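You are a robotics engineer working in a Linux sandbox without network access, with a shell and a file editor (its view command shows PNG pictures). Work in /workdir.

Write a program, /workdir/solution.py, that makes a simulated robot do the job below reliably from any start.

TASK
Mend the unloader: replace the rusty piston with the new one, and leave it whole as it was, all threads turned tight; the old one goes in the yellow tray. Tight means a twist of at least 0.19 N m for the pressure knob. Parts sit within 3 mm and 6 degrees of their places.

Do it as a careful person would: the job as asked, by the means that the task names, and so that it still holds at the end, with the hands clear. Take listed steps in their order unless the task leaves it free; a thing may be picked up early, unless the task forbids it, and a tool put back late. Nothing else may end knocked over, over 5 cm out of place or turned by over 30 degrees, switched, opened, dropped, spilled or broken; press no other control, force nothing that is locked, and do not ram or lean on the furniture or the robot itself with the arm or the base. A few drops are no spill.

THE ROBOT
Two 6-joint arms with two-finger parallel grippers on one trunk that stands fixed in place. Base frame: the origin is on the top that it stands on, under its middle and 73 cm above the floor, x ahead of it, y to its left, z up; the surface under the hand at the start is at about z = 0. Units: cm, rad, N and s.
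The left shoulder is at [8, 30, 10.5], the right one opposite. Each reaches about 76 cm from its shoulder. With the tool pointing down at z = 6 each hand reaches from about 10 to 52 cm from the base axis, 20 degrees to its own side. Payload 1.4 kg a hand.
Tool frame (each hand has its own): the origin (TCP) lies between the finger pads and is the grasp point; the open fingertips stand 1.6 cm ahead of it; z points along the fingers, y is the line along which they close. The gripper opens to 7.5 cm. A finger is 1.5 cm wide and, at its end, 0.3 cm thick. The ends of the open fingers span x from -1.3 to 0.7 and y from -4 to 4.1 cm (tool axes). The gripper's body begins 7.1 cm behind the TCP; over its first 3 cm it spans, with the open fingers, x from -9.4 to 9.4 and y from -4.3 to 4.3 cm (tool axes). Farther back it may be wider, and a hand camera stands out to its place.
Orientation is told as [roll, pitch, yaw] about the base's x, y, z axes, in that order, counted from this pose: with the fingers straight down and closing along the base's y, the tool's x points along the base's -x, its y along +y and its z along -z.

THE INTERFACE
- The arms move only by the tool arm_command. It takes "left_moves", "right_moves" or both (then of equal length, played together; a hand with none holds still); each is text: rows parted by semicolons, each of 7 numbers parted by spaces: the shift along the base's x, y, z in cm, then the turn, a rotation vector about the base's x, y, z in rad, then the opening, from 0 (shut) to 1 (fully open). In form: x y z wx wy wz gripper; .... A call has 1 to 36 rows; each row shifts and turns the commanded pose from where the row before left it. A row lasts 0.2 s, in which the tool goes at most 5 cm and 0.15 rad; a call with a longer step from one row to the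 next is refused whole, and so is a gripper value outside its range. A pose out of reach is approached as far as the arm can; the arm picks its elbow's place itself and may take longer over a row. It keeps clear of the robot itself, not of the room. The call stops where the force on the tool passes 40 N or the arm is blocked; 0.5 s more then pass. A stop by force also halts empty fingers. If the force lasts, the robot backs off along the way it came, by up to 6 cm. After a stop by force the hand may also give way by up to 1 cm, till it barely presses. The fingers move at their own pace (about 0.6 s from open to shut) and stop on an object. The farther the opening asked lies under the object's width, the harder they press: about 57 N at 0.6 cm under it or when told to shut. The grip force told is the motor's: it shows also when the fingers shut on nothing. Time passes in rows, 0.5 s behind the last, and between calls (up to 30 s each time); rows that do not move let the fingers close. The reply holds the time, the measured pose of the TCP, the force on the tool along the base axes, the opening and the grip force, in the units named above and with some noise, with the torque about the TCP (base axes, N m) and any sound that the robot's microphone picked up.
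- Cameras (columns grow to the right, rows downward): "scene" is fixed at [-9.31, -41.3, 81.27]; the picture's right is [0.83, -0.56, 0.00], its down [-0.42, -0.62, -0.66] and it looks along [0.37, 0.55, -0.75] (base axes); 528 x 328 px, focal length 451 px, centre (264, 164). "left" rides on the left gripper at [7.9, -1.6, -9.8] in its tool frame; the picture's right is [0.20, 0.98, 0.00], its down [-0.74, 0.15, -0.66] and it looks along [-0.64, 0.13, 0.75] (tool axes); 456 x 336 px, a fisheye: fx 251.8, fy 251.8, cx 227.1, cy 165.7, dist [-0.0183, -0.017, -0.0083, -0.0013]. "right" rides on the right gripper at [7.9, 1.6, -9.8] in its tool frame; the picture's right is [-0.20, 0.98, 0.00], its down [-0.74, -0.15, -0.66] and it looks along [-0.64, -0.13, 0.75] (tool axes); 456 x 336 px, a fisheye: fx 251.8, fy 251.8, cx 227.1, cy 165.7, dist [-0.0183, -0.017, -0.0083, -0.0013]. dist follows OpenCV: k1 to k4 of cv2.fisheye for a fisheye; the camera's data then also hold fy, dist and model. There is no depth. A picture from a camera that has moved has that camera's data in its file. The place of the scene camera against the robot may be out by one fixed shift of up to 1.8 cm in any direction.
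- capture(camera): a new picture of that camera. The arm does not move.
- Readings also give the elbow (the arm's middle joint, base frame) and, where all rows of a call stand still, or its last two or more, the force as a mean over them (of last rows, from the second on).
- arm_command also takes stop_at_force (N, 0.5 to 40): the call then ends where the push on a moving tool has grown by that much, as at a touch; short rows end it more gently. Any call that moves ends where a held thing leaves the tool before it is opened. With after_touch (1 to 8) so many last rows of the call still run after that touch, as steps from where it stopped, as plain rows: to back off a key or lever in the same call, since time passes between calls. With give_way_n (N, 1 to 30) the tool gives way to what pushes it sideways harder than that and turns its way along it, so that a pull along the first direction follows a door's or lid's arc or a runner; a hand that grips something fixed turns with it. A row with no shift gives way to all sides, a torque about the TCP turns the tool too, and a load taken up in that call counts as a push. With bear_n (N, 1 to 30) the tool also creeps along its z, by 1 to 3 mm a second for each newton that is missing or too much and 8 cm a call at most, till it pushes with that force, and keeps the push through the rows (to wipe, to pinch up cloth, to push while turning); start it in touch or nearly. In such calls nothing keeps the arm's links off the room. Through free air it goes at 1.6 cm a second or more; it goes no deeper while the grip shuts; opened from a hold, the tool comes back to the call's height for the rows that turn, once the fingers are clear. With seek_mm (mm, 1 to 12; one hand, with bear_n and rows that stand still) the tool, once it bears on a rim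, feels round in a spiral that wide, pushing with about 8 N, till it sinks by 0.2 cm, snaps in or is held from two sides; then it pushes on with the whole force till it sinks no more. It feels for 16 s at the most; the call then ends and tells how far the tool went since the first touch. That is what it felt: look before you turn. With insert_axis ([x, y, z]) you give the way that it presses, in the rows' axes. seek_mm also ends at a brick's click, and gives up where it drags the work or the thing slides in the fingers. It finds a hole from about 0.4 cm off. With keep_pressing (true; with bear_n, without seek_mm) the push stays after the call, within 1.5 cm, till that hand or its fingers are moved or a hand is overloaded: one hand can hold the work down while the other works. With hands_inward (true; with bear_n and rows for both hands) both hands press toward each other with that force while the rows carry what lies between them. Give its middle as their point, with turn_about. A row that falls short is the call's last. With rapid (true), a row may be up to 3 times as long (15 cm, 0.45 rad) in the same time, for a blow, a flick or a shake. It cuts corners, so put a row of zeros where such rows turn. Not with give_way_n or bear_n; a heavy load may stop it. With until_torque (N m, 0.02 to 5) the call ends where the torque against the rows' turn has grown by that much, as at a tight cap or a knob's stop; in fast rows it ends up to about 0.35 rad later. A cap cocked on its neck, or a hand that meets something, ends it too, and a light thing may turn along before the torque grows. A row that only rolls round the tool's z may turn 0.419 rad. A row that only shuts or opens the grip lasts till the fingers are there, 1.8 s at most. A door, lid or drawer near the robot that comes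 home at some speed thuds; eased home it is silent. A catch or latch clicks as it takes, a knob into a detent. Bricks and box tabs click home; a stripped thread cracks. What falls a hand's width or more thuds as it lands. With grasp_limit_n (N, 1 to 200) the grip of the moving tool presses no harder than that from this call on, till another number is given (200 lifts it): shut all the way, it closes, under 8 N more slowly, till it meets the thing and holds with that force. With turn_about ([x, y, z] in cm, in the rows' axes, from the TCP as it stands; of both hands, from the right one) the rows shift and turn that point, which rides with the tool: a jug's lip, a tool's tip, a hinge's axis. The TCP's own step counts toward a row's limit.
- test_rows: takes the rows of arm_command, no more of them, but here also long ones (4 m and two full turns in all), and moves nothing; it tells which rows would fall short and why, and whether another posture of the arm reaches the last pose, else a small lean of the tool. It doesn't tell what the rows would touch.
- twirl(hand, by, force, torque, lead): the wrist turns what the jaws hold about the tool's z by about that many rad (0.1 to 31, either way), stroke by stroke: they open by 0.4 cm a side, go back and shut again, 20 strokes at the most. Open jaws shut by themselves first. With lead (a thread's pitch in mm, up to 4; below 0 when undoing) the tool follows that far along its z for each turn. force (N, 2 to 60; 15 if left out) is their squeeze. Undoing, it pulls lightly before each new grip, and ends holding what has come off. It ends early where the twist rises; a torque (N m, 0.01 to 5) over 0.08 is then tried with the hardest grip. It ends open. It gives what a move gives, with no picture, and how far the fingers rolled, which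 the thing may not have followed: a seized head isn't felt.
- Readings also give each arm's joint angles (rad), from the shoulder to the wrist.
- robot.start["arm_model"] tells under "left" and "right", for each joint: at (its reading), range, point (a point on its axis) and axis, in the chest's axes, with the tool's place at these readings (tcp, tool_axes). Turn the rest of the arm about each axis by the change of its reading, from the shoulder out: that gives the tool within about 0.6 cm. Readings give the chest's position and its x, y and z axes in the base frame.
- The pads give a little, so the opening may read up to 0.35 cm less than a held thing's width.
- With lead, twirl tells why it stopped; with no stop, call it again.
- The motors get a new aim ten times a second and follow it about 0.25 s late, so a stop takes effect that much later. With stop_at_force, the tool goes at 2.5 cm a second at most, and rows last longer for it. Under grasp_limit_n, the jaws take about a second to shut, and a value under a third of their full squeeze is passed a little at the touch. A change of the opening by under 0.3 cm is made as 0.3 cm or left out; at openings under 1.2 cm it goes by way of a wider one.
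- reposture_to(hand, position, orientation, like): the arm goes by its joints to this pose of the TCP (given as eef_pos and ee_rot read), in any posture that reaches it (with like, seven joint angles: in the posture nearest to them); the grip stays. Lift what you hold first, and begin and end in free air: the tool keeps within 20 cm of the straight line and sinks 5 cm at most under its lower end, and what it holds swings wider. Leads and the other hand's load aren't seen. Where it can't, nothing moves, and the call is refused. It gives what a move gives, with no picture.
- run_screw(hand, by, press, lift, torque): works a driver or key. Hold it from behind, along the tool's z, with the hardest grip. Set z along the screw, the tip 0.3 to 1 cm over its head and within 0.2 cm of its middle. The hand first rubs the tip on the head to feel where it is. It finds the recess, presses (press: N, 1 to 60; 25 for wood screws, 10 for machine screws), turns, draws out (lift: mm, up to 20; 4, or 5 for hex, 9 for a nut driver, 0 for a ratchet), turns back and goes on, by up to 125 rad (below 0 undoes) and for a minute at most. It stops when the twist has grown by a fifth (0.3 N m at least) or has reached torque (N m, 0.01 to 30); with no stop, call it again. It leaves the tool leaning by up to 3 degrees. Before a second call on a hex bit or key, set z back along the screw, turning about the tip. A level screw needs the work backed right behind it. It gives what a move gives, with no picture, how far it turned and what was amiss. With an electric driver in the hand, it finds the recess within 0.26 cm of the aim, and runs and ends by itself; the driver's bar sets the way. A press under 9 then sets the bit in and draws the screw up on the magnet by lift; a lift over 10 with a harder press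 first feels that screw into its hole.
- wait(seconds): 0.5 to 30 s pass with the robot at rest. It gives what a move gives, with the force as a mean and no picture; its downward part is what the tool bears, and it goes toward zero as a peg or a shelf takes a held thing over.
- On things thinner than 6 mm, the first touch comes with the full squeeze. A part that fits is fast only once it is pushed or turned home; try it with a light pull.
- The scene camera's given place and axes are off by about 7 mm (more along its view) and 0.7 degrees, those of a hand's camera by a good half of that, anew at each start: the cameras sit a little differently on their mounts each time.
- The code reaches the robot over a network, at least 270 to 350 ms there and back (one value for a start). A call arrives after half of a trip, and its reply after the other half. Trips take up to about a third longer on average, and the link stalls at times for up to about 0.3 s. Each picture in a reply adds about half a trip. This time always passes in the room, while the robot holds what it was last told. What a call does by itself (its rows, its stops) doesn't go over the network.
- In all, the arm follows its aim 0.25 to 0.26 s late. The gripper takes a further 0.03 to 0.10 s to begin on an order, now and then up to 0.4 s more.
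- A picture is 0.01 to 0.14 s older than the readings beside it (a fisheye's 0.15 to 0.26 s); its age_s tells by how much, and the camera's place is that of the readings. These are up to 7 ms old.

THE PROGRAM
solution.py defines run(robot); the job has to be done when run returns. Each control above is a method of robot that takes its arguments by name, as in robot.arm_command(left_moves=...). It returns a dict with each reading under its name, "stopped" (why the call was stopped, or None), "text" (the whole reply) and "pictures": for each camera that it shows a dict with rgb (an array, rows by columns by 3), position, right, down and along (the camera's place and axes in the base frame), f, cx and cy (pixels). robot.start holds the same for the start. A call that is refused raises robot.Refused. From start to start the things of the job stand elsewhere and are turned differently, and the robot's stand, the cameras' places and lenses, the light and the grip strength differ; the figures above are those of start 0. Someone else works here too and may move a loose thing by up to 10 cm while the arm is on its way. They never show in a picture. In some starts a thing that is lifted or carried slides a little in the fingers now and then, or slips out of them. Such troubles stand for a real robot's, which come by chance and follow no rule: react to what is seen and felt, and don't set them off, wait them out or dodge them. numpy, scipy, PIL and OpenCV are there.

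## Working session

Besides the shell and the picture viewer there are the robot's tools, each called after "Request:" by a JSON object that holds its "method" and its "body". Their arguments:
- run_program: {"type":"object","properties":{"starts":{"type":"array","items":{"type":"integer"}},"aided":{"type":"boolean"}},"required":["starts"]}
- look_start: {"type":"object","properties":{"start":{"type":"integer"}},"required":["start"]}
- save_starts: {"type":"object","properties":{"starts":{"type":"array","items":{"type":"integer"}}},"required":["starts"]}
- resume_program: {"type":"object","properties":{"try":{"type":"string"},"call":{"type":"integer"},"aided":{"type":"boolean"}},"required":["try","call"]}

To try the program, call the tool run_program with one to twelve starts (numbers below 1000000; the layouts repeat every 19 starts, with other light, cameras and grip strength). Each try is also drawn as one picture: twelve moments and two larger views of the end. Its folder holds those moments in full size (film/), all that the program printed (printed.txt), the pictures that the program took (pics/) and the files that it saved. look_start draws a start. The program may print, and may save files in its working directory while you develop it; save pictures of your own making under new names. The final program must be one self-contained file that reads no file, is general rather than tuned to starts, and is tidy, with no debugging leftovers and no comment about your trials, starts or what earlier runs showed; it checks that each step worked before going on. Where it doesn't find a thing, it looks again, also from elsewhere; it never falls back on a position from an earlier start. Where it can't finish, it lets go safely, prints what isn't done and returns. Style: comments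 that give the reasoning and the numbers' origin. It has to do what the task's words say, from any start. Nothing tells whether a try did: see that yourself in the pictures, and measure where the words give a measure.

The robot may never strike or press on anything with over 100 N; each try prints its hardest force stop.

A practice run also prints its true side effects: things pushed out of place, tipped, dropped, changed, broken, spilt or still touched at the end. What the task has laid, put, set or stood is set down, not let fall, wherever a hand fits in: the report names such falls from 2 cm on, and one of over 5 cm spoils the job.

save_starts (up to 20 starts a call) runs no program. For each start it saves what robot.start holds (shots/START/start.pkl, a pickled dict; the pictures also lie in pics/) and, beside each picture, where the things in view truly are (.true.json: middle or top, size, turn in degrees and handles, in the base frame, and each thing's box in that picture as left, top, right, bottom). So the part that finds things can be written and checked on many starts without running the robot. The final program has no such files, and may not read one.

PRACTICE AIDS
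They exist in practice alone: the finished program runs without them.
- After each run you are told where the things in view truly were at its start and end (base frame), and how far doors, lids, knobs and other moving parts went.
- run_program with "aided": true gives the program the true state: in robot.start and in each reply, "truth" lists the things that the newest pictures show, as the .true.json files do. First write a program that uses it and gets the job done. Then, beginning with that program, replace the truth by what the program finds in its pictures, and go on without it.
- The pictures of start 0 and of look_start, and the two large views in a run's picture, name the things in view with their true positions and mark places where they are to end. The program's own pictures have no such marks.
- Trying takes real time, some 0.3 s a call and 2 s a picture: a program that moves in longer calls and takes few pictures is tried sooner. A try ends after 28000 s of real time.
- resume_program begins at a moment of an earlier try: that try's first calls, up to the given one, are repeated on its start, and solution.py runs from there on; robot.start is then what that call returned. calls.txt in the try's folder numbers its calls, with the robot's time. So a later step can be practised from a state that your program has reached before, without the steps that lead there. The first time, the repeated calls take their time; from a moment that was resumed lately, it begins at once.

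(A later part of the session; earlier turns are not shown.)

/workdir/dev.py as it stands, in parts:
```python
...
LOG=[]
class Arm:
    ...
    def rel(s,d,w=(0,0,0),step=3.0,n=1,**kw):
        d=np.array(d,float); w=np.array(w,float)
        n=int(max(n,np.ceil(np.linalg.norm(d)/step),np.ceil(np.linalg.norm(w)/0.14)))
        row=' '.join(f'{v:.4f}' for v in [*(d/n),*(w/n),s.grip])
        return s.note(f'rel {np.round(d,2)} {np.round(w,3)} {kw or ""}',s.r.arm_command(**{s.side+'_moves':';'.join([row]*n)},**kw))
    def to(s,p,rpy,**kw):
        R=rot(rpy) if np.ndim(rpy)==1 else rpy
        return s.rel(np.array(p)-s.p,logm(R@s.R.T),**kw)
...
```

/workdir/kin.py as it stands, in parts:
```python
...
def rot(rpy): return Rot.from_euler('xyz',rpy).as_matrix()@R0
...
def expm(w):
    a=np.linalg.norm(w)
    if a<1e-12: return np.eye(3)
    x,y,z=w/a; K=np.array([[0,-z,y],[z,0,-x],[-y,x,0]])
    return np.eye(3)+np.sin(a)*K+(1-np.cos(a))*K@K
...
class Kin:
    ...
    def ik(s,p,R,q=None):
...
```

```bash
cd /workdir
cat > t7.py <<'E'
from cam import *
np.set_printoptions(suppress=True,linewidth=200,precision=1)
st=pickle.load(open('shots/0/start.pkl','rb'))
for run in ['012_start10','012_start3']:
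  L=pickle.load(open(f'runs/{run}/log.pkl','rb'))
  side='left'; k=Kin(st,side); o=L[0][1]
  p=np.array(o[side+'_eef_pos'])+[0,0,.7]; R=rot([0,0,0]); qprev=np.array(o[side+'_joint angles'])[k.use]; qc=qprev
  for tag,o in L[1:48]:
    if 'rows' in o:
        for r in o['rows'][1]:
            p=p+r[:3]; R=expm(r[3:6])@R; qc0=qc; qc=k.ik(p,R,qc)
        q=k.ik(np.array(o[side+'_eef_pos']),rot(o[side+'_ee_rot']),np.array(o[side+'_joint angles'])[k.use])
        print(f'{tag:32s}',np.round(o[side+'_eef_pos'],2).tolist(),'e mrad',(qc-q)*1e3,'last dir',np.sign(np.round(qc-qc0,3)).astype(int),[a for a in o if 'reach' in a])
  print()
E
python3 t7.py | sed 's/  */ /g'
```

```text
go [35.87 26.69 15. ] 0.00 [35.84, 26.84, 15.0] e mrad [ 5.7 -13.5 -14.4 8.4 6. 11.7] last dir [ 1 -1 1 1 1 1] []
go [32.18 14.35 16. ] -0.39 [32.16, 14.31, 16.09] e mrad [ 5.1 -12.1 -12.5 3.7 7.6 5.7] last dir [ 1 0 -1 -1 0 1] []
go [34.5 2. 14. ] -0.78 [34.47, 2.02, 14.0] e mrad [ 2.5 -7.5 -14.3 4.1 4.3 -0.5] last dir [ 1 1 -1 -1 -1 -1] []
go [34.5 2. 14. ] -1.68 [34.61, 1.98, 13.79] e mrad [ -2.2 -13. -15.3 8.9 -11.7 -7.5] last dir [ 1 -1 1 -1 0 -1] []
go [34.5 2. 13.5] -2.38 [34.43, 1.91, 13.44] e mrad [ -8.2 -7. -28. 22.3 -18.1 -13. ] last dir [ 1 -1 1 -1 1 -1] []
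go [30.5 5. 14. ] -2.38 [30.49, 5.02, 14.17] e mrad [ -8.3 -3. -27.5 22.4 -16.1 -10.6] last dir [ 1 -1 1 -1 -1 1] []
go [30.5 -1. 14. ] -1.58 [30.5, -0.91, 14.06] e mrad [ -2.4 -3.6 -22.7 12. -7.8 -2.6] last dir [ 1 1 -1 -1 1 1] []
go [31.5 2. 17. ] -0.78 [31.5, 1.89, 16.76] e mrad [ 0.2 -10.5 -21.9 10.9 4.2 6.2] last dir [-1 -1 -1 1 0 1] []
go [37.5 2. 13.5] -0.78 [37.44, 1.99, 13.92] e mrad [ -0.3 -4.4 -12.6 5.2 4.8 3.4] last dir [-1 1 -1 -1 0 -1] []
go [34.5 6. 14. ] 0.02 [34.51, 5.92, 13.62] e mrad [ 1.8 -8.4 -24.9 18.3 13.3 7. ] last dir [-1 -1 1 1 1 1] []
go [30.5 -1. 14. ] 0.02 [30.48, -0.9, 14.48] e mrad [ 4. 4.5 -24.8 16.6 15.6 7.9] last dir [ 1 1 -1 1 1 1] []
go [34.5 2. 13.5] 0.82 [34.42, 1.87, 13.11] e mrad [ 2.4 8.7 -47.7 38. 18.8 7.7] last dir [-1 -1 1 1 1 1] []
go [34.5 2. 13.5] 0.82 [34.5, 1.97, 13.4] e mrad [ 1.7 5.4 -46.6 36.2 18.5 3.5] last dir [-1 -1 -1 1 1 0] []
go [34.5 2. 7.5] 0.82 [34.5, 2.02, 7.59] e mrad [ 3. -1.7 -31.9 31.4 20.7 4.2] last dir [ 0 -1 1 -1 0 -1] []
go [34.5 2. 7.5] 0.02 [34.62, 2.07, 7.74] e mrad [ 3.7 -9.1 -9.3 9. 14.4 -0. ] last dir [ 1 1 -1 1 -1 -1] []
go [34.5 2. 7.5] -0.78 [34.49, 2.1, 7.53] e mrad [ 2. -17.4 5.7 -7.1 6.3 -1. ] last dir [ 1 1 -1 0 -1 -1] []
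go [34.5 2. 7.5] -1.58 [34.56, 2.08, 7.29] e mrad [ -2.3 -17.9 -3.1 1.8 -11.3 -10.6] last dir [ 1 -1 1 -1 -1 -1] []
go [34.5 2. 7.5] -2.38 [34.36, 1.96, 7.48] e mrad [ -9.8 -6.8 -22.4 18.6 -19.1 -13.8] last dir [ 1 -1 1 -1 -1 -1] []
go [34.5 2. 7.5] -2.38 [34.49, 1.97, 7.53] e mrad [ -8.8 -9. -17.2 13.8 -14.9 -12.2] last dir [-1 -1 1 -1 1 1] []
go [34.5 2. 7.5] -2.38 [34.53, 1.93, 7.46] e mrad [-11. -9.6 -18.6 18.4 -19.2 -14. ] last dir [ 1 -1 1 -1 1 1] []
go [34.5 2. 7.5] -2.38 [34.4, 2.11, 7.49] e mrad [ -9.1 -6.8 -22.4 15.9 -13.9 -11.5] last dir [-1 0 -1 1 -1 -1] []
go [34.5 2. 7.5] -2.38 [34.53, 2.0, 7.58] e mrad [-10.2 -4.6 -23.1 17.1 -18.1 -12.2] last dir [ 1 1 -1 -1 1 1] []
go [34.5 2. 14. ] -2.38 [34.47, 1.99, 13.91] e mrad [-10.7 6.4 -43.4 27.4 -17.5 -11.3] last dir [ 1 -1 -1 1 1 1] []
go [34.5 2. 14. ] -0.78 [34.58, 1.84, 14.05] e mrad [ -4.6 -11.5 -12. 4.4 -0.6 0.1] last dir [-1 1 -1 1 1 1] []
go [32.18 14.35 16. ] -0.39 [32.28, 14.41, 16.12] e mrad [ 0.8 -10.9 -12.7 5.4 4.8 1.3] last dir [-1 -1 1 -1 0 1] []
go [35.87 26.69 15. ] 0.00 [35.77, 26.76, 15.02] e mrad [ 2.2 -7.3 -16.8 5.7 2.2 0.6] last dir [-1 1 -1 1 0 -1] []

go [35.65 26.75 15. ] 0.00 [35.74, 26.77, 14.93] e mrad [ 5. -23.6 -4.9 3.2 8.4 2.9] last dir [ 1 -1 -1 1 1 1] []
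go [32.08 14.37 16. ] -0.39 [31.87, 14.36, 16.11] e mrad [ 2.8 -11.9 -14.5 4.7 8.6 -0.6] last dir [ 1 0 -1 -1 0 1] []
go [34.5 2. 14. ] -0.78 [34.51, 1.96, 14.05] e mrad [ -0.9 -23.1 10.9 -13.5 1.9 -7.9] last dir [ 1 1 -1 -1 -1 -1] []
go [34.5 2. 14. ] -1.68 [34.7, 2.07, 13.74] e mrad [ -4.1 -24.9 0.9 -1.7 -17.1 -10.3] last dir [ 1 -1 1 -1 0 -1] []
go [34.5 2. 13.5] -2.38 [34.53, 2.05, 13.45] e mrad [ -6. -10.4 -25. 22.1 -23.2 -16.8] last dir [ 1 -1 1 -1 0 -1] []
go [30.5 5. 14. ] -2.38 [30.43, 5.05, 14.09] e mrad [ -6.6 -1.6 -34.6 27.3 -21.2 -6.1] last dir [ 1 -1 1 -1 -1 1] []
go [30.5 -1. 14. ] -1.58 [30.44, -0.96, 14.15] e mrad [ -2. -7.1 -18.5 7. -10.5 -1.1] last dir [ 1 1 -1 -1 1 1] []
go [31.5 2. 17. ] -0.78 [31.54, 1.87, 16.71] e mrad [ 3. -24.8 -3.4 -4.6 4. 1. ] last dir [-1 -1 -1 1 0 1] []
go [37.5 2. 13.5] -0.78 [37.4, 2.09, 13.77] e mrad [ 2.7 -18.3 1.3 -9. 3.2 -1.4] last dir [-1 1 -1 -1 -1 -1] []
go [34.5 6. 14. ] 0.02 [34.76, 5.83, 13.85] e mrad [ 7.4 -25.7 1.5 3. 14.4 12.9] last dir [-1 -1 1 1 1 1] []
go [30.5 -1. 14. ] 0.02 [30.24, -0.8, 14.32] e mrad [ 8.9 4.9 -32. 19. 19.2 10.1] last dir [ 1 1 -1 1 1 1] []
go [34.5 2. 13.5] 0.82 [34.61, 1.91, 13.22] e mrad [ 11.9 3. -41.5 33.9 23.8 12.7] last dir [-1 -1 1 1 1 1] []
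go [34.5 2. 13.5] 0.82 [34.54, 1.99, 13.38] e mrad [ 13.9 -2.9 -37.9 32. 27.6 16.2] last dir [ 1 -1 1 -1 1 1] []
go [34.5 2. 7.5] 0.82 [34.54, 1.97, 7.62] e mrad [ 13.1 -4.1 -30.1 35.8 25.4 11.8] last dir [ 0 -1 1 -1 0 1] []
go [34.5 2. 7.5] 0.02 [34.58, 2.04, 7.58] e mrad [ 10.9 -18.8 -1.7 7.7 15.8 4.8] last dir [ 1 1 -1 1 -1 -1] []
go [34.5 2. 7.5] -0.78 [34.32, 1.98, 7.61] e mrad [ 1.7 -19.9 5.5 -3.8 0.1 -3.6] last dir [ 1 1 -1 0 -1 -1] []
go [34.5 2. 7.5] -1.58 [34.62, 1.96, 7.16] e mrad [ -2.5 -31.8 9.2 -0.9 -14.4 -8.1] last dir [ 1 -1 1 -1 -1 -1] []
go [34.5 2. 7.5] -2.38 [34.39, 2.04, 7.54] e mrad [ -8.8 -12. -22.7 26. -24.6 -15.2] last dir [ 1 -1 1 -1 -1 -1] []
go [34.5 2. 7.5] -2.38 [34.48, 2.07, 7.54] e mrad [ -7.2 -11. -22.2 22.7 -22.5 -14.1] last dir [-1 1 -1 -1 1 -1] []
go [34.5 2. 7.5] -2.38 [34.46, 2.03, 7.54] e mrad [ -6.6 -10.5 -21.1 19.2 -20.4 -12. ] last dir [ 1 1 1 -1 1 1] []
go [34.5 2. 7.5] -2.38 [34.56, 1.88, 7.64] e mrad [ -6.8 -8.7 -17.8 21.3 -19. -13.7] last dir [ 1 0 1 -1 1 1] []
go [34.5 2. 7.5] -2.38 [34.54, 2.09, 7.38] e mrad [ -5.9 -5.3 -28.4 30.2 -22.2 -10.5] last dir [ 0 1 1 1 1 -1] []
go [34.5 2. 14. ] -2.38 [34.44, 2.05, 13.83] e mrad [ -6.4 -3.8 -37.9 25. -22.3 -6.5] last dir [ 1 -1 -1 1 1 1] []
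go [34.5 2. 14. ] -0.78 [34.39, 1.92, 14.11] e mrad [ -0.5 -9.2 -22.5 9.6 -0.6 1.3] last dir [-1 1 -1 1 1 1] []
go [32.08 14.37 16. ] -0.39 [32.29, 14.3, 16.06] e mrad [ 5.1 -20.3 -10.3 7.4 7.1 7.1] last dir [-1 -1 1 -1 0 1] []
go [35.65 26.75 15. ] 0.00 [35.42, 26.8, 15.06] e mrad [ 5.7 -9.2 -22.1 12.1 7.7 2.7] last dir [-1 1 -1 0 0 -1] []
```

```bash
cd /workdir
tail -2 runs/011_start0/calls.txt
cat > solution.py <<'E'
import sys; sys.path.insert(0,'/workdir')
from dev import *
@quiet
def run(robot):
    a=Arm(robot,'left',0)
    def where(n): 
        o=robot.capture(camera='left'); LOG.append(('cap',o)); t=[t for t in o['truth'] if t['name']==n][0]; return t['centre'],t['tilt']
    for dx,dy in [(0,0),(.15,0),(.3,0),(.45,0),(-.2,0),(-.4,0),(0,.2),(0,.4),(0,-.3)]:
        for k in range(2): a.to([29.35+dx,2.03+dy,10.4],[0,0,0])
        s=f'RES {dx} {dy} before {a.p} {where("rusty piston")}'
        a.rel([0,0,-1.5],n=5); s+=f' after {a.p} {where("rusty piston")}'
        a.rel([0,0,-1.],n=3); s+=f' {a.p} {where("rusty piston")}'
        a.rel([0,0,2.5],n=3); print(s)
E
```

```text
186 275.1 s arm_command
187 275.4 s capture
```

Request:
{"method": "resume_program", "body": {"try": "runs/011_start0", "call": 186, "aided": true}}

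```text
start 0: the program ran to its end; ended at 347 s after 72 calls; force stops 0; side effects: ul piston old is still touched; picture: runs/013_start0/film.png
truly, at the start (base frame, cm): new piston middle [38.5, 5.2, 2.2], turned -63.0 degrees; pressure knob middle [29.5, 2.0, 7.4], turned -90.0 degrees; scrap top [16.3, -1.6, 0.4], turned 167.0 degrees; green spray tip middle [37.3, 31.5, 2.1], turned -90.0 degrees; red spray tip middle [32.9, 31.5, 2.1], turned -90.0 degrees; nozzle cone middle [30.5, -28.0, 3.4], turned -90.0 degrees; rotor middle [33.5, -36.0, 1.9], turned -90.0 degrees; black spray tip middle [28.5, 31.5, 2.1], turned -90.0 degrees; white spray tip middle [24.1, 31.5, 2.1], turned -90.0 degrees; gauze filter middle [24.5, -36.0, 1.3], turned -90.0 degrees; yellow spray tip middle [19.7, 31.5, 2.1], turned -90.0 degrees; nozzle inlet body middle [30.5, -47.0, 2.2], turned -90.0 degrees; control panel middle [32.0, 51.5, 2.3], turned -90.0 degrees; leaflet middle [57.9, -47.0, 13.3], turned -90.0 degrees; hour meter middle [18.5, 39.0, 1.3], turned -102.0 degrees; leaflet middle [57.9, 51.5, 13.3], turned -90.0 degrees
truly, at the end (base frame, cm): new piston middle [38.5, 5.2, 2.2], turned -63.0 degrees; piston guide middle [37.1, 13.0, 1.1], turned -90.0 degrees; blue spring middle [20.0, 11.0, 1.6], turned -90.0 degrees; pressure knob middle [27.6, 15.3, 3.0], turned -59.0 degrees; rusty piston middle [29.5, 1.9, 7.9], turned -90.0 degrees; scrap top [16.3, -1.6, 0.4], turned 167.0 degrees; nozzle cone middle [30.5, -28.0, 3.4], turned -90.0 degrees; rotor middle [33.5, -36.0, 1.9], turned -90.0 degrees; yellow tray middle [16.3, -1.6, 1.1], turned 167.0 degrees; gauze filter middle [24.5, -36.0, 1.3], turned -90.0 degrees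; nozzle inlet body middle [30.5, -47.0, 2.2], turned -90.0 degrees; leaflet middle [57.9, -47.0, 13.3], turned -90.0 degrees; leaflet middle [55.7, 5.2, 13.3], turned -90.0 degrees; black spray tip middle [28.5, 31.5, 2.1], turned -90.0 degrees; red spray tip middle [32.9, 31.5, 2.1], turned -90.0 degrees; white spray tip middle [24.1, 31.5, 2.1], turned -90.0 degrees
```

```bash
cd /workdir; R=$(ls -d runs/*|tail -1); grep RES $R/out.txt
```

```text
RES 0 0 before [29.41  2.08 10.38] ([29.5, 2.0, 8.1], 0) after [29.44  2.07  8.99] ([29.5, 2.0, 6.8], 0) [29.39  2.06  8.02] ([29.5, 2.1, 5.8], 0)
RES 0.15 0 before [29.51  2.05 10.56] ([29.6, 2.0, 8.3], 0) after [29.43  2.    9.12] ([29.5, 2.0, 6.9], 0) [29.46  2.    8.23] ([29.5, 2.0, 6.0], 0)
RES 0.3 0 before [29.68  1.97 10.36] ([29.7, 1.9, 8.1], 0) after [29.53  2.05  9.05] ([29.6, 2.0, 6.8], 1) [29.51  2.02  8.05] ([29.6, 2.0, 5.9], 1)
RES 0.45 0 before [29.82  2.13 10.32] ([30.0, 2.2, 8.1], 0) after [29.84  2.16  9.98] ([30.0, 2.2, 7.8], 2) [29.81  2.14  9.91] ([30.0, 2.2, 7.8], 2)
RES -0.2 0 before [29.12  1.92 10.35] ([29.3, 2.0, 8.1], 0) after [29.23  1.92  9.24] ([29.4, 2.0, 7.0], 1) [29.23  1.92  8.15] ([29.4, 2.0, 6.0], 1)
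RES -0.4 0 before [28.96  2.07 10.47] ([29.0, 2.0, 8.2], 0) after [28.84  2.02 10.01] ([29.0, 2.0, 7.8], 1) [28.77  2.02  9.95] ([29.0, 2.1, 7.8], 2)
RES 0 0.2 before [29.43  2.16 10.45] ([29.5, 2.1, 8.2], 0) after [29.45  2.09  8.98] ([29.5, 2.0, 6.8], 0) [29.45  2.08  8.13] ([29.5, 2.1, 5.9], 0)
RES 0 0.4 before [29.39  2.48 10.47] ([29.4, 2.4, 8.2], 0) after [29.17  2.51 10.  ] ([29.3, 2.5, 7.8], 1) [29.15  2.54  9.96] ([29.3, 2.5, 7.8], 2)
RES 0 -0.3 before [29.45  1.81 10.42] ([29.6, 1.8, 8.2], 0) after [29.32  1.84  8.92] ([29.5, 1.9, 6.7], 0) [29.34  1.88  8.03] ([29.5, 2.0, 5.8], 0)
```

```bash
cd /workdir && ls && cat kin.py dev.py cam.py
```

```text
__pycache__
cam.py
dev.py
fing.pkl
fingM.pkl
fit.py
fits.pkl
fits2.pkl
kin.py
mont.py
pics
runs
shots
solution.py
start0
t1.py
t2.py
t3.py
t4.py
t5.py
t6.py
t7.py
v
import numpy as np
from scipy.spatial.transform import Rotation as Rot
R0=np.diag([-1.,1,-1])
def rot(rpy): return Rot.from_euler('xyz',rpy).as_matrix()@R0
def rpy_of(R): return Rot.from_matrix(R@R0).as_euler('xyz')
def expm(w):
    a=np.linalg.norm(w)
    if a<1e-12: return np.eye(3)
    x,y,z=w/a; K=np.array([[0,-z,y],[z,0,-x],[-y,x,0]])
    return np.eye(3)+np.sin(a)*K+(1-np.cos(a))*K@K
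def logm(R): return Rot.from_matrix(R).as_rotvec()
class Kin:
    def __init__(s,start,side):
        m=start['arm_model'][side]; use=[0,1,3,4,5,6]; s.use=use
        c=np.array(start['chest position'])
        s.at=np.array(m['at'])[use]; s.range=np.array(m['range'])[use]
        s.pt=np.array(m['point'])[use]+c; ax=np.array(m['axis'])[use]; s.ax=ax/np.linalg.norm(ax,axis=1)[:,None]
        s.tcp=np.array(m['tcp'])+c; s.R=Rot.from_matrix(np.array(m['tool_axes']).T).as_matrix()
    def fk(s,q,jac=False):
        R=np.eye(3); t=np.zeros(3); A=[];P=[]
        for i in range(6):
            A.append(R@s.ax[i]); P.append(R@s.pt[i]+t)
            E=expm(s.ax[i]*(q[i]-s.at[i])); t=t+R@(s.pt[i]-E@s.pt[i]); R=R@E
        p=R@s.tcp+t
        if not jac: return p,R@s.R
        A=np.array(A);P=np.array(P)
        return p,R@s.R,np.vstack([np.cross(A,p-P).T,A.T]),P
    def ik(s,p,R,q=None):
        q=s.at.copy() if q is None else np.array(q,float)
        for _ in range(60):
            pp,RR,J,_=s.fk(q,True)
            e=np.r_[p-pp,logm(R@RR.T)]
            if np.abs(e[:3]).max()<1e-3 and np.abs(e[3:]).max()<1e-4: return q
            d=np.linalg.lstsq(J,e,rcond=None)[0]
            q=q+d*min(1,0.4/np.abs(d).max())
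        return None
    def margin(s,q): return np.minimum(q-s.range[:,0],s.range[:,1]-q)
import numpy as np, pickle, os, sys
from kin import *
LOG=[]
class Arm:
    def __init__(s,robot,side,grip=1.0):
        s.r=robot; s.side=side; s.last=robot.start; s.grip=grip
        s.kin=Kin(pickle.load(open('/workdir/shots/0/start.pkl','rb')),side)
        if 'time' not in s.last: s.call('wait',seconds=.5)
    @property
    def p(s): return np.array(s.last[s.side+'_eef_pos'])
    @property
    def R(s): return rot(s.last[s.side+'_ee_rot'])
    def note(s,tag,o):
        LOG.append((tag,o)); k=s.side
        if 'time' not in o:
            print(len(LOG),tag); return o
        s.last=o
        extra={a:b for a,b in o.items() if not a.startswith(('left_','right_','chest')) and a not in('stopped','text','time','truth','pictures') and 'joints allow' not in a}
        print(len(LOG),tag,'t',o['time'],o[k+'_eef_pos'],o[k+'_ee_rot'],'F',o[k+'_force'],'T',o[k+'_wrist_torque'],'op',o[k+'_opening'],o[k+'_grasp_force'],o['stopped'] or '',extra or '')
        return o
    def call(s,name,**kw):
        return s.note(name+str(kw),getattr(s.r,name)(**kw))
    def rel(s,d,w=(0,0,0),step=3.0,n=1,**kw):
        d=np.array(d,float); w=np.array(w,float)
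        n=int(max(n,np.ceil(np.linalg.norm(d)/step),np.ceil(np.linalg.norm(w)/0.14)))
        row=' '.join(f'{v:.4f}' for v in [*(d/n),*(w/n),s.grip])
        return s.note(f'rel {np.round(d,2)} {np.round(w,3)} {kw or ""}',s.r.arm_command(**{s.side+'_moves':';'.join([row]*n)},**kw))
    def to(s,p,rpy,**kw):
        R=rot(rpy) if np.ndim(rpy)==1 else rpy
        return s.rel(np.array(p)-s.p,logm(R@s.R.T),**kw)
    def cap(s,cam=None):
        s.call('wait',seconds=.5)
        return s.note('cap',s.r.capture(camera=cam or s.side))
def save(): pickle.dump(LOG,open('log.pkl','wb'))
import contextlib
def quiet(f):
    def g(robot):
        with open('out.txt','w') as h, contextlib.redirect_stdout(h):
            try: f(robot)
            finally: save()
    return g
def truth(a,cam='scene'):
    o=a.r.capture(camera=cam); LOG.append(('cap',o))
    T={t['name']:t for t in o['truth'] if 'yaw' in t and 'centre' in t and abs(t['centre'][1])<27.5 and t['name'] not in('leaflet','yellow tray') and 'spray' not in t['name']}
    print(len(LOG),'  TRUTH',[(n,t['centre'],t['yaw'],t['tilt']) for n,t in T.items()]); return T
class Mover(Arm):
    """dead-reckoned command + auto lean"""
    def __init__(s,robot,side,grip=1.0):
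        super().__init__(robot,side,grip); s.base=s.kin.pt[0][:2]; s.sg=1 if side=='left' else -1
    @property
    def q(s): return np.array(s.last[s.side+'_joint angles'])[s.kin.use]
    def pose(s,p,yaw,lean=0.):
        d=np.array(p[:2])-s.base; d/=np.linalg.norm(d)
        return expm(np.array([d[1],-d[0],0])*lean)@rot([0,0,yaw])
    def radial(s,p): return np.arctan2(p[1]-s.base[1],p[0]-s.base[0])
    def need_lean(s,p,yaw,lean,q):
        for l in np.arange(lean,1.2,.03):
            qq=s.kin.ik(np.array(p),s.pose(p,yaw,l),q)
            if qq is not None and s.kin.margin(qq).min()>.04: return l,qq
        return None,q
    def go(s,p,yaw,lean=0.,step=4.,**kw):
        p=np.array(p,float); p0=s.p; R=s.R; y0=rpy_of(R)[2]
        d=p0[:2]-s.base; l0=max(0,np.arcsin(R[:2,2]@d/np.linalg.norm(d)))
        n=int(max(1,np.ceil(np.linalg.norm(p-p0)/step),np.ceil(np.hypot(yaw-y0,lean-l0)/.13)))
        rows=[]; q=s.q; pp=p0
        for i in range(1,n+1):
            t=i/n; pi=p0+(p-p0)*t; yi=y0+(yaw-y0)*t
            l,q=s.need_lean(pi,yi,l0+(lean-l0)*t,q)
            if l is None: print('unreachable',p,yaw); return None
            Ri=s.pose(pi,yi,l); w=logm(Ri@R.T); k=int(np.ceil(np.linalg.norm(w)/.145)) or 1
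            rows+=[np.r_[(pi-pp)/k,w/k,s.grip]]*k; pp=pi; R=Ri
        for i in range(0,len(rows),36):
            o=s.r.arm_command(**{s.side+'_moves':';'.join(' '.join(f'{v:.4f}' for v in r) for r in rows[i:i+36])},**kw)
            o['rows']=(s.side,np.round(rows[i:i+36],4)); s.note(f'go {np.round(p,2)} {yaw:.2f}',o)
        return o
    def snap(s,cam=None):
        return s.note('cap',s.r.capture(camera=cam or s.side))
import numpy as np, cv2, pickle
from kin import *
class Cam:
    def __init__(s,pic):
        s.rgb=np.asarray(pic['rgb']); s.f=pic['f']; s.fy=pic.get('fy',s.f); s.cx=pic['cx']; s.cy=pic['cy']
        s.dist=np.array(pic['dist']) if pic.get('model')=='fisheye' else None
        s.p=np.array(pic['position'],float)
        s.R=Rot.from_matrix(np.array([pic['right'],pic['down'],pic['along']]).T).as_matrix()
    def moved(s,p,R):
        import copy; c=copy.copy(s); c.p=p; c.R=R; return c
    def proj(s,P):
        v=(np.asarray(P,float)-s.p)@s.R
        if s.dist is None: k=1/v[...,2]
        else:
            r=np.hypot(v[...,0],v[...,1])+1e-12; t=np.arctan2(r,v[...,2]); t2=t*t; d=s.dist
            k=t*(1+t2*(d[0]+t2*(d[1]+t2*(d[2]+t2*d[3]))))/r
        return np.stack([s.cx+s.f*k*v[...,0],s.cy+s.fy*k*v[...,1]],-1)
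    def ray(s,uv):
        uv=np.asarray(uv,float); x=(uv[...,0]-s.cx)/s.f; y=(uv[...,1]-s.cy)/s.fy
        if s.dist is None: v=np.stack([x,y,np.ones_like(x)],-1)
        else:
            r=np.hypot(x,y)+1e-12; t=r.copy(); d=s.dist
            for _ in range(8):
                t2=t*t; t=r/(1+t2*(d[0]+t2*(d[1]+t2*(d[2]+t2*d[3]))))
            v=np.stack([x/r*np.sin(t),y/r*np.sin(t),np.cos(t)],-1)
        return (v/np.linalg.norm(v,axis=-1,keepdims=True))@s.R.T
    def hit(s,uv,z):
        d=s.ray(uv); return s.p+d*((z-s.p[2])/d[...,2])[...,None]
    def ortho(s,c,half,z,res=.025):
        g=np.arange(-half,half,res)+res/2
        X,Y=np.meshgrid(g,g,indexing='ij')
        uv=s.proj(np.stack([c[0]-X,c[1]-Y,np.full_like(X,z)],-1)).astype(np.float32)
        return cv2.remap(s.rgb,uv[...,0],uv[...,1],cv2.INTER_CUBIC)
def pics(run):
    L=pickle.load(open(run+'/log.pkl','rb')); out=[]; last=None
    for i,(tag,o) in enumerate(L):
        if 'time' in o: last=o
        for k,v in o['pictures'].items(): out.append((i+1,k,Cam(v),last,o.get('truth')))
    return out
def show(ims,cols=3,out='/workdir/v/a.png'):
    ims=[np.ascontiguousarray(i if i.ndim==3 else np.dstack([i]*3)) for i in ims]
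    h=max(i.shape[0] for i in ims); w=max(i.shape[1] for i in ims)
    ims=[cv2.copyMakeBorder(i,0,h-i.shape[0],0,w-i.shape[1],0) for i in ims]
    while len(ims)%cols: ims.append(np.zeros_like(ims[0]))
    cv2.imwrite(out,np.vstack([np.hstack(ims[i:i+cols]) for i in range(0,len(ims),cols)])[...,::-1])
```

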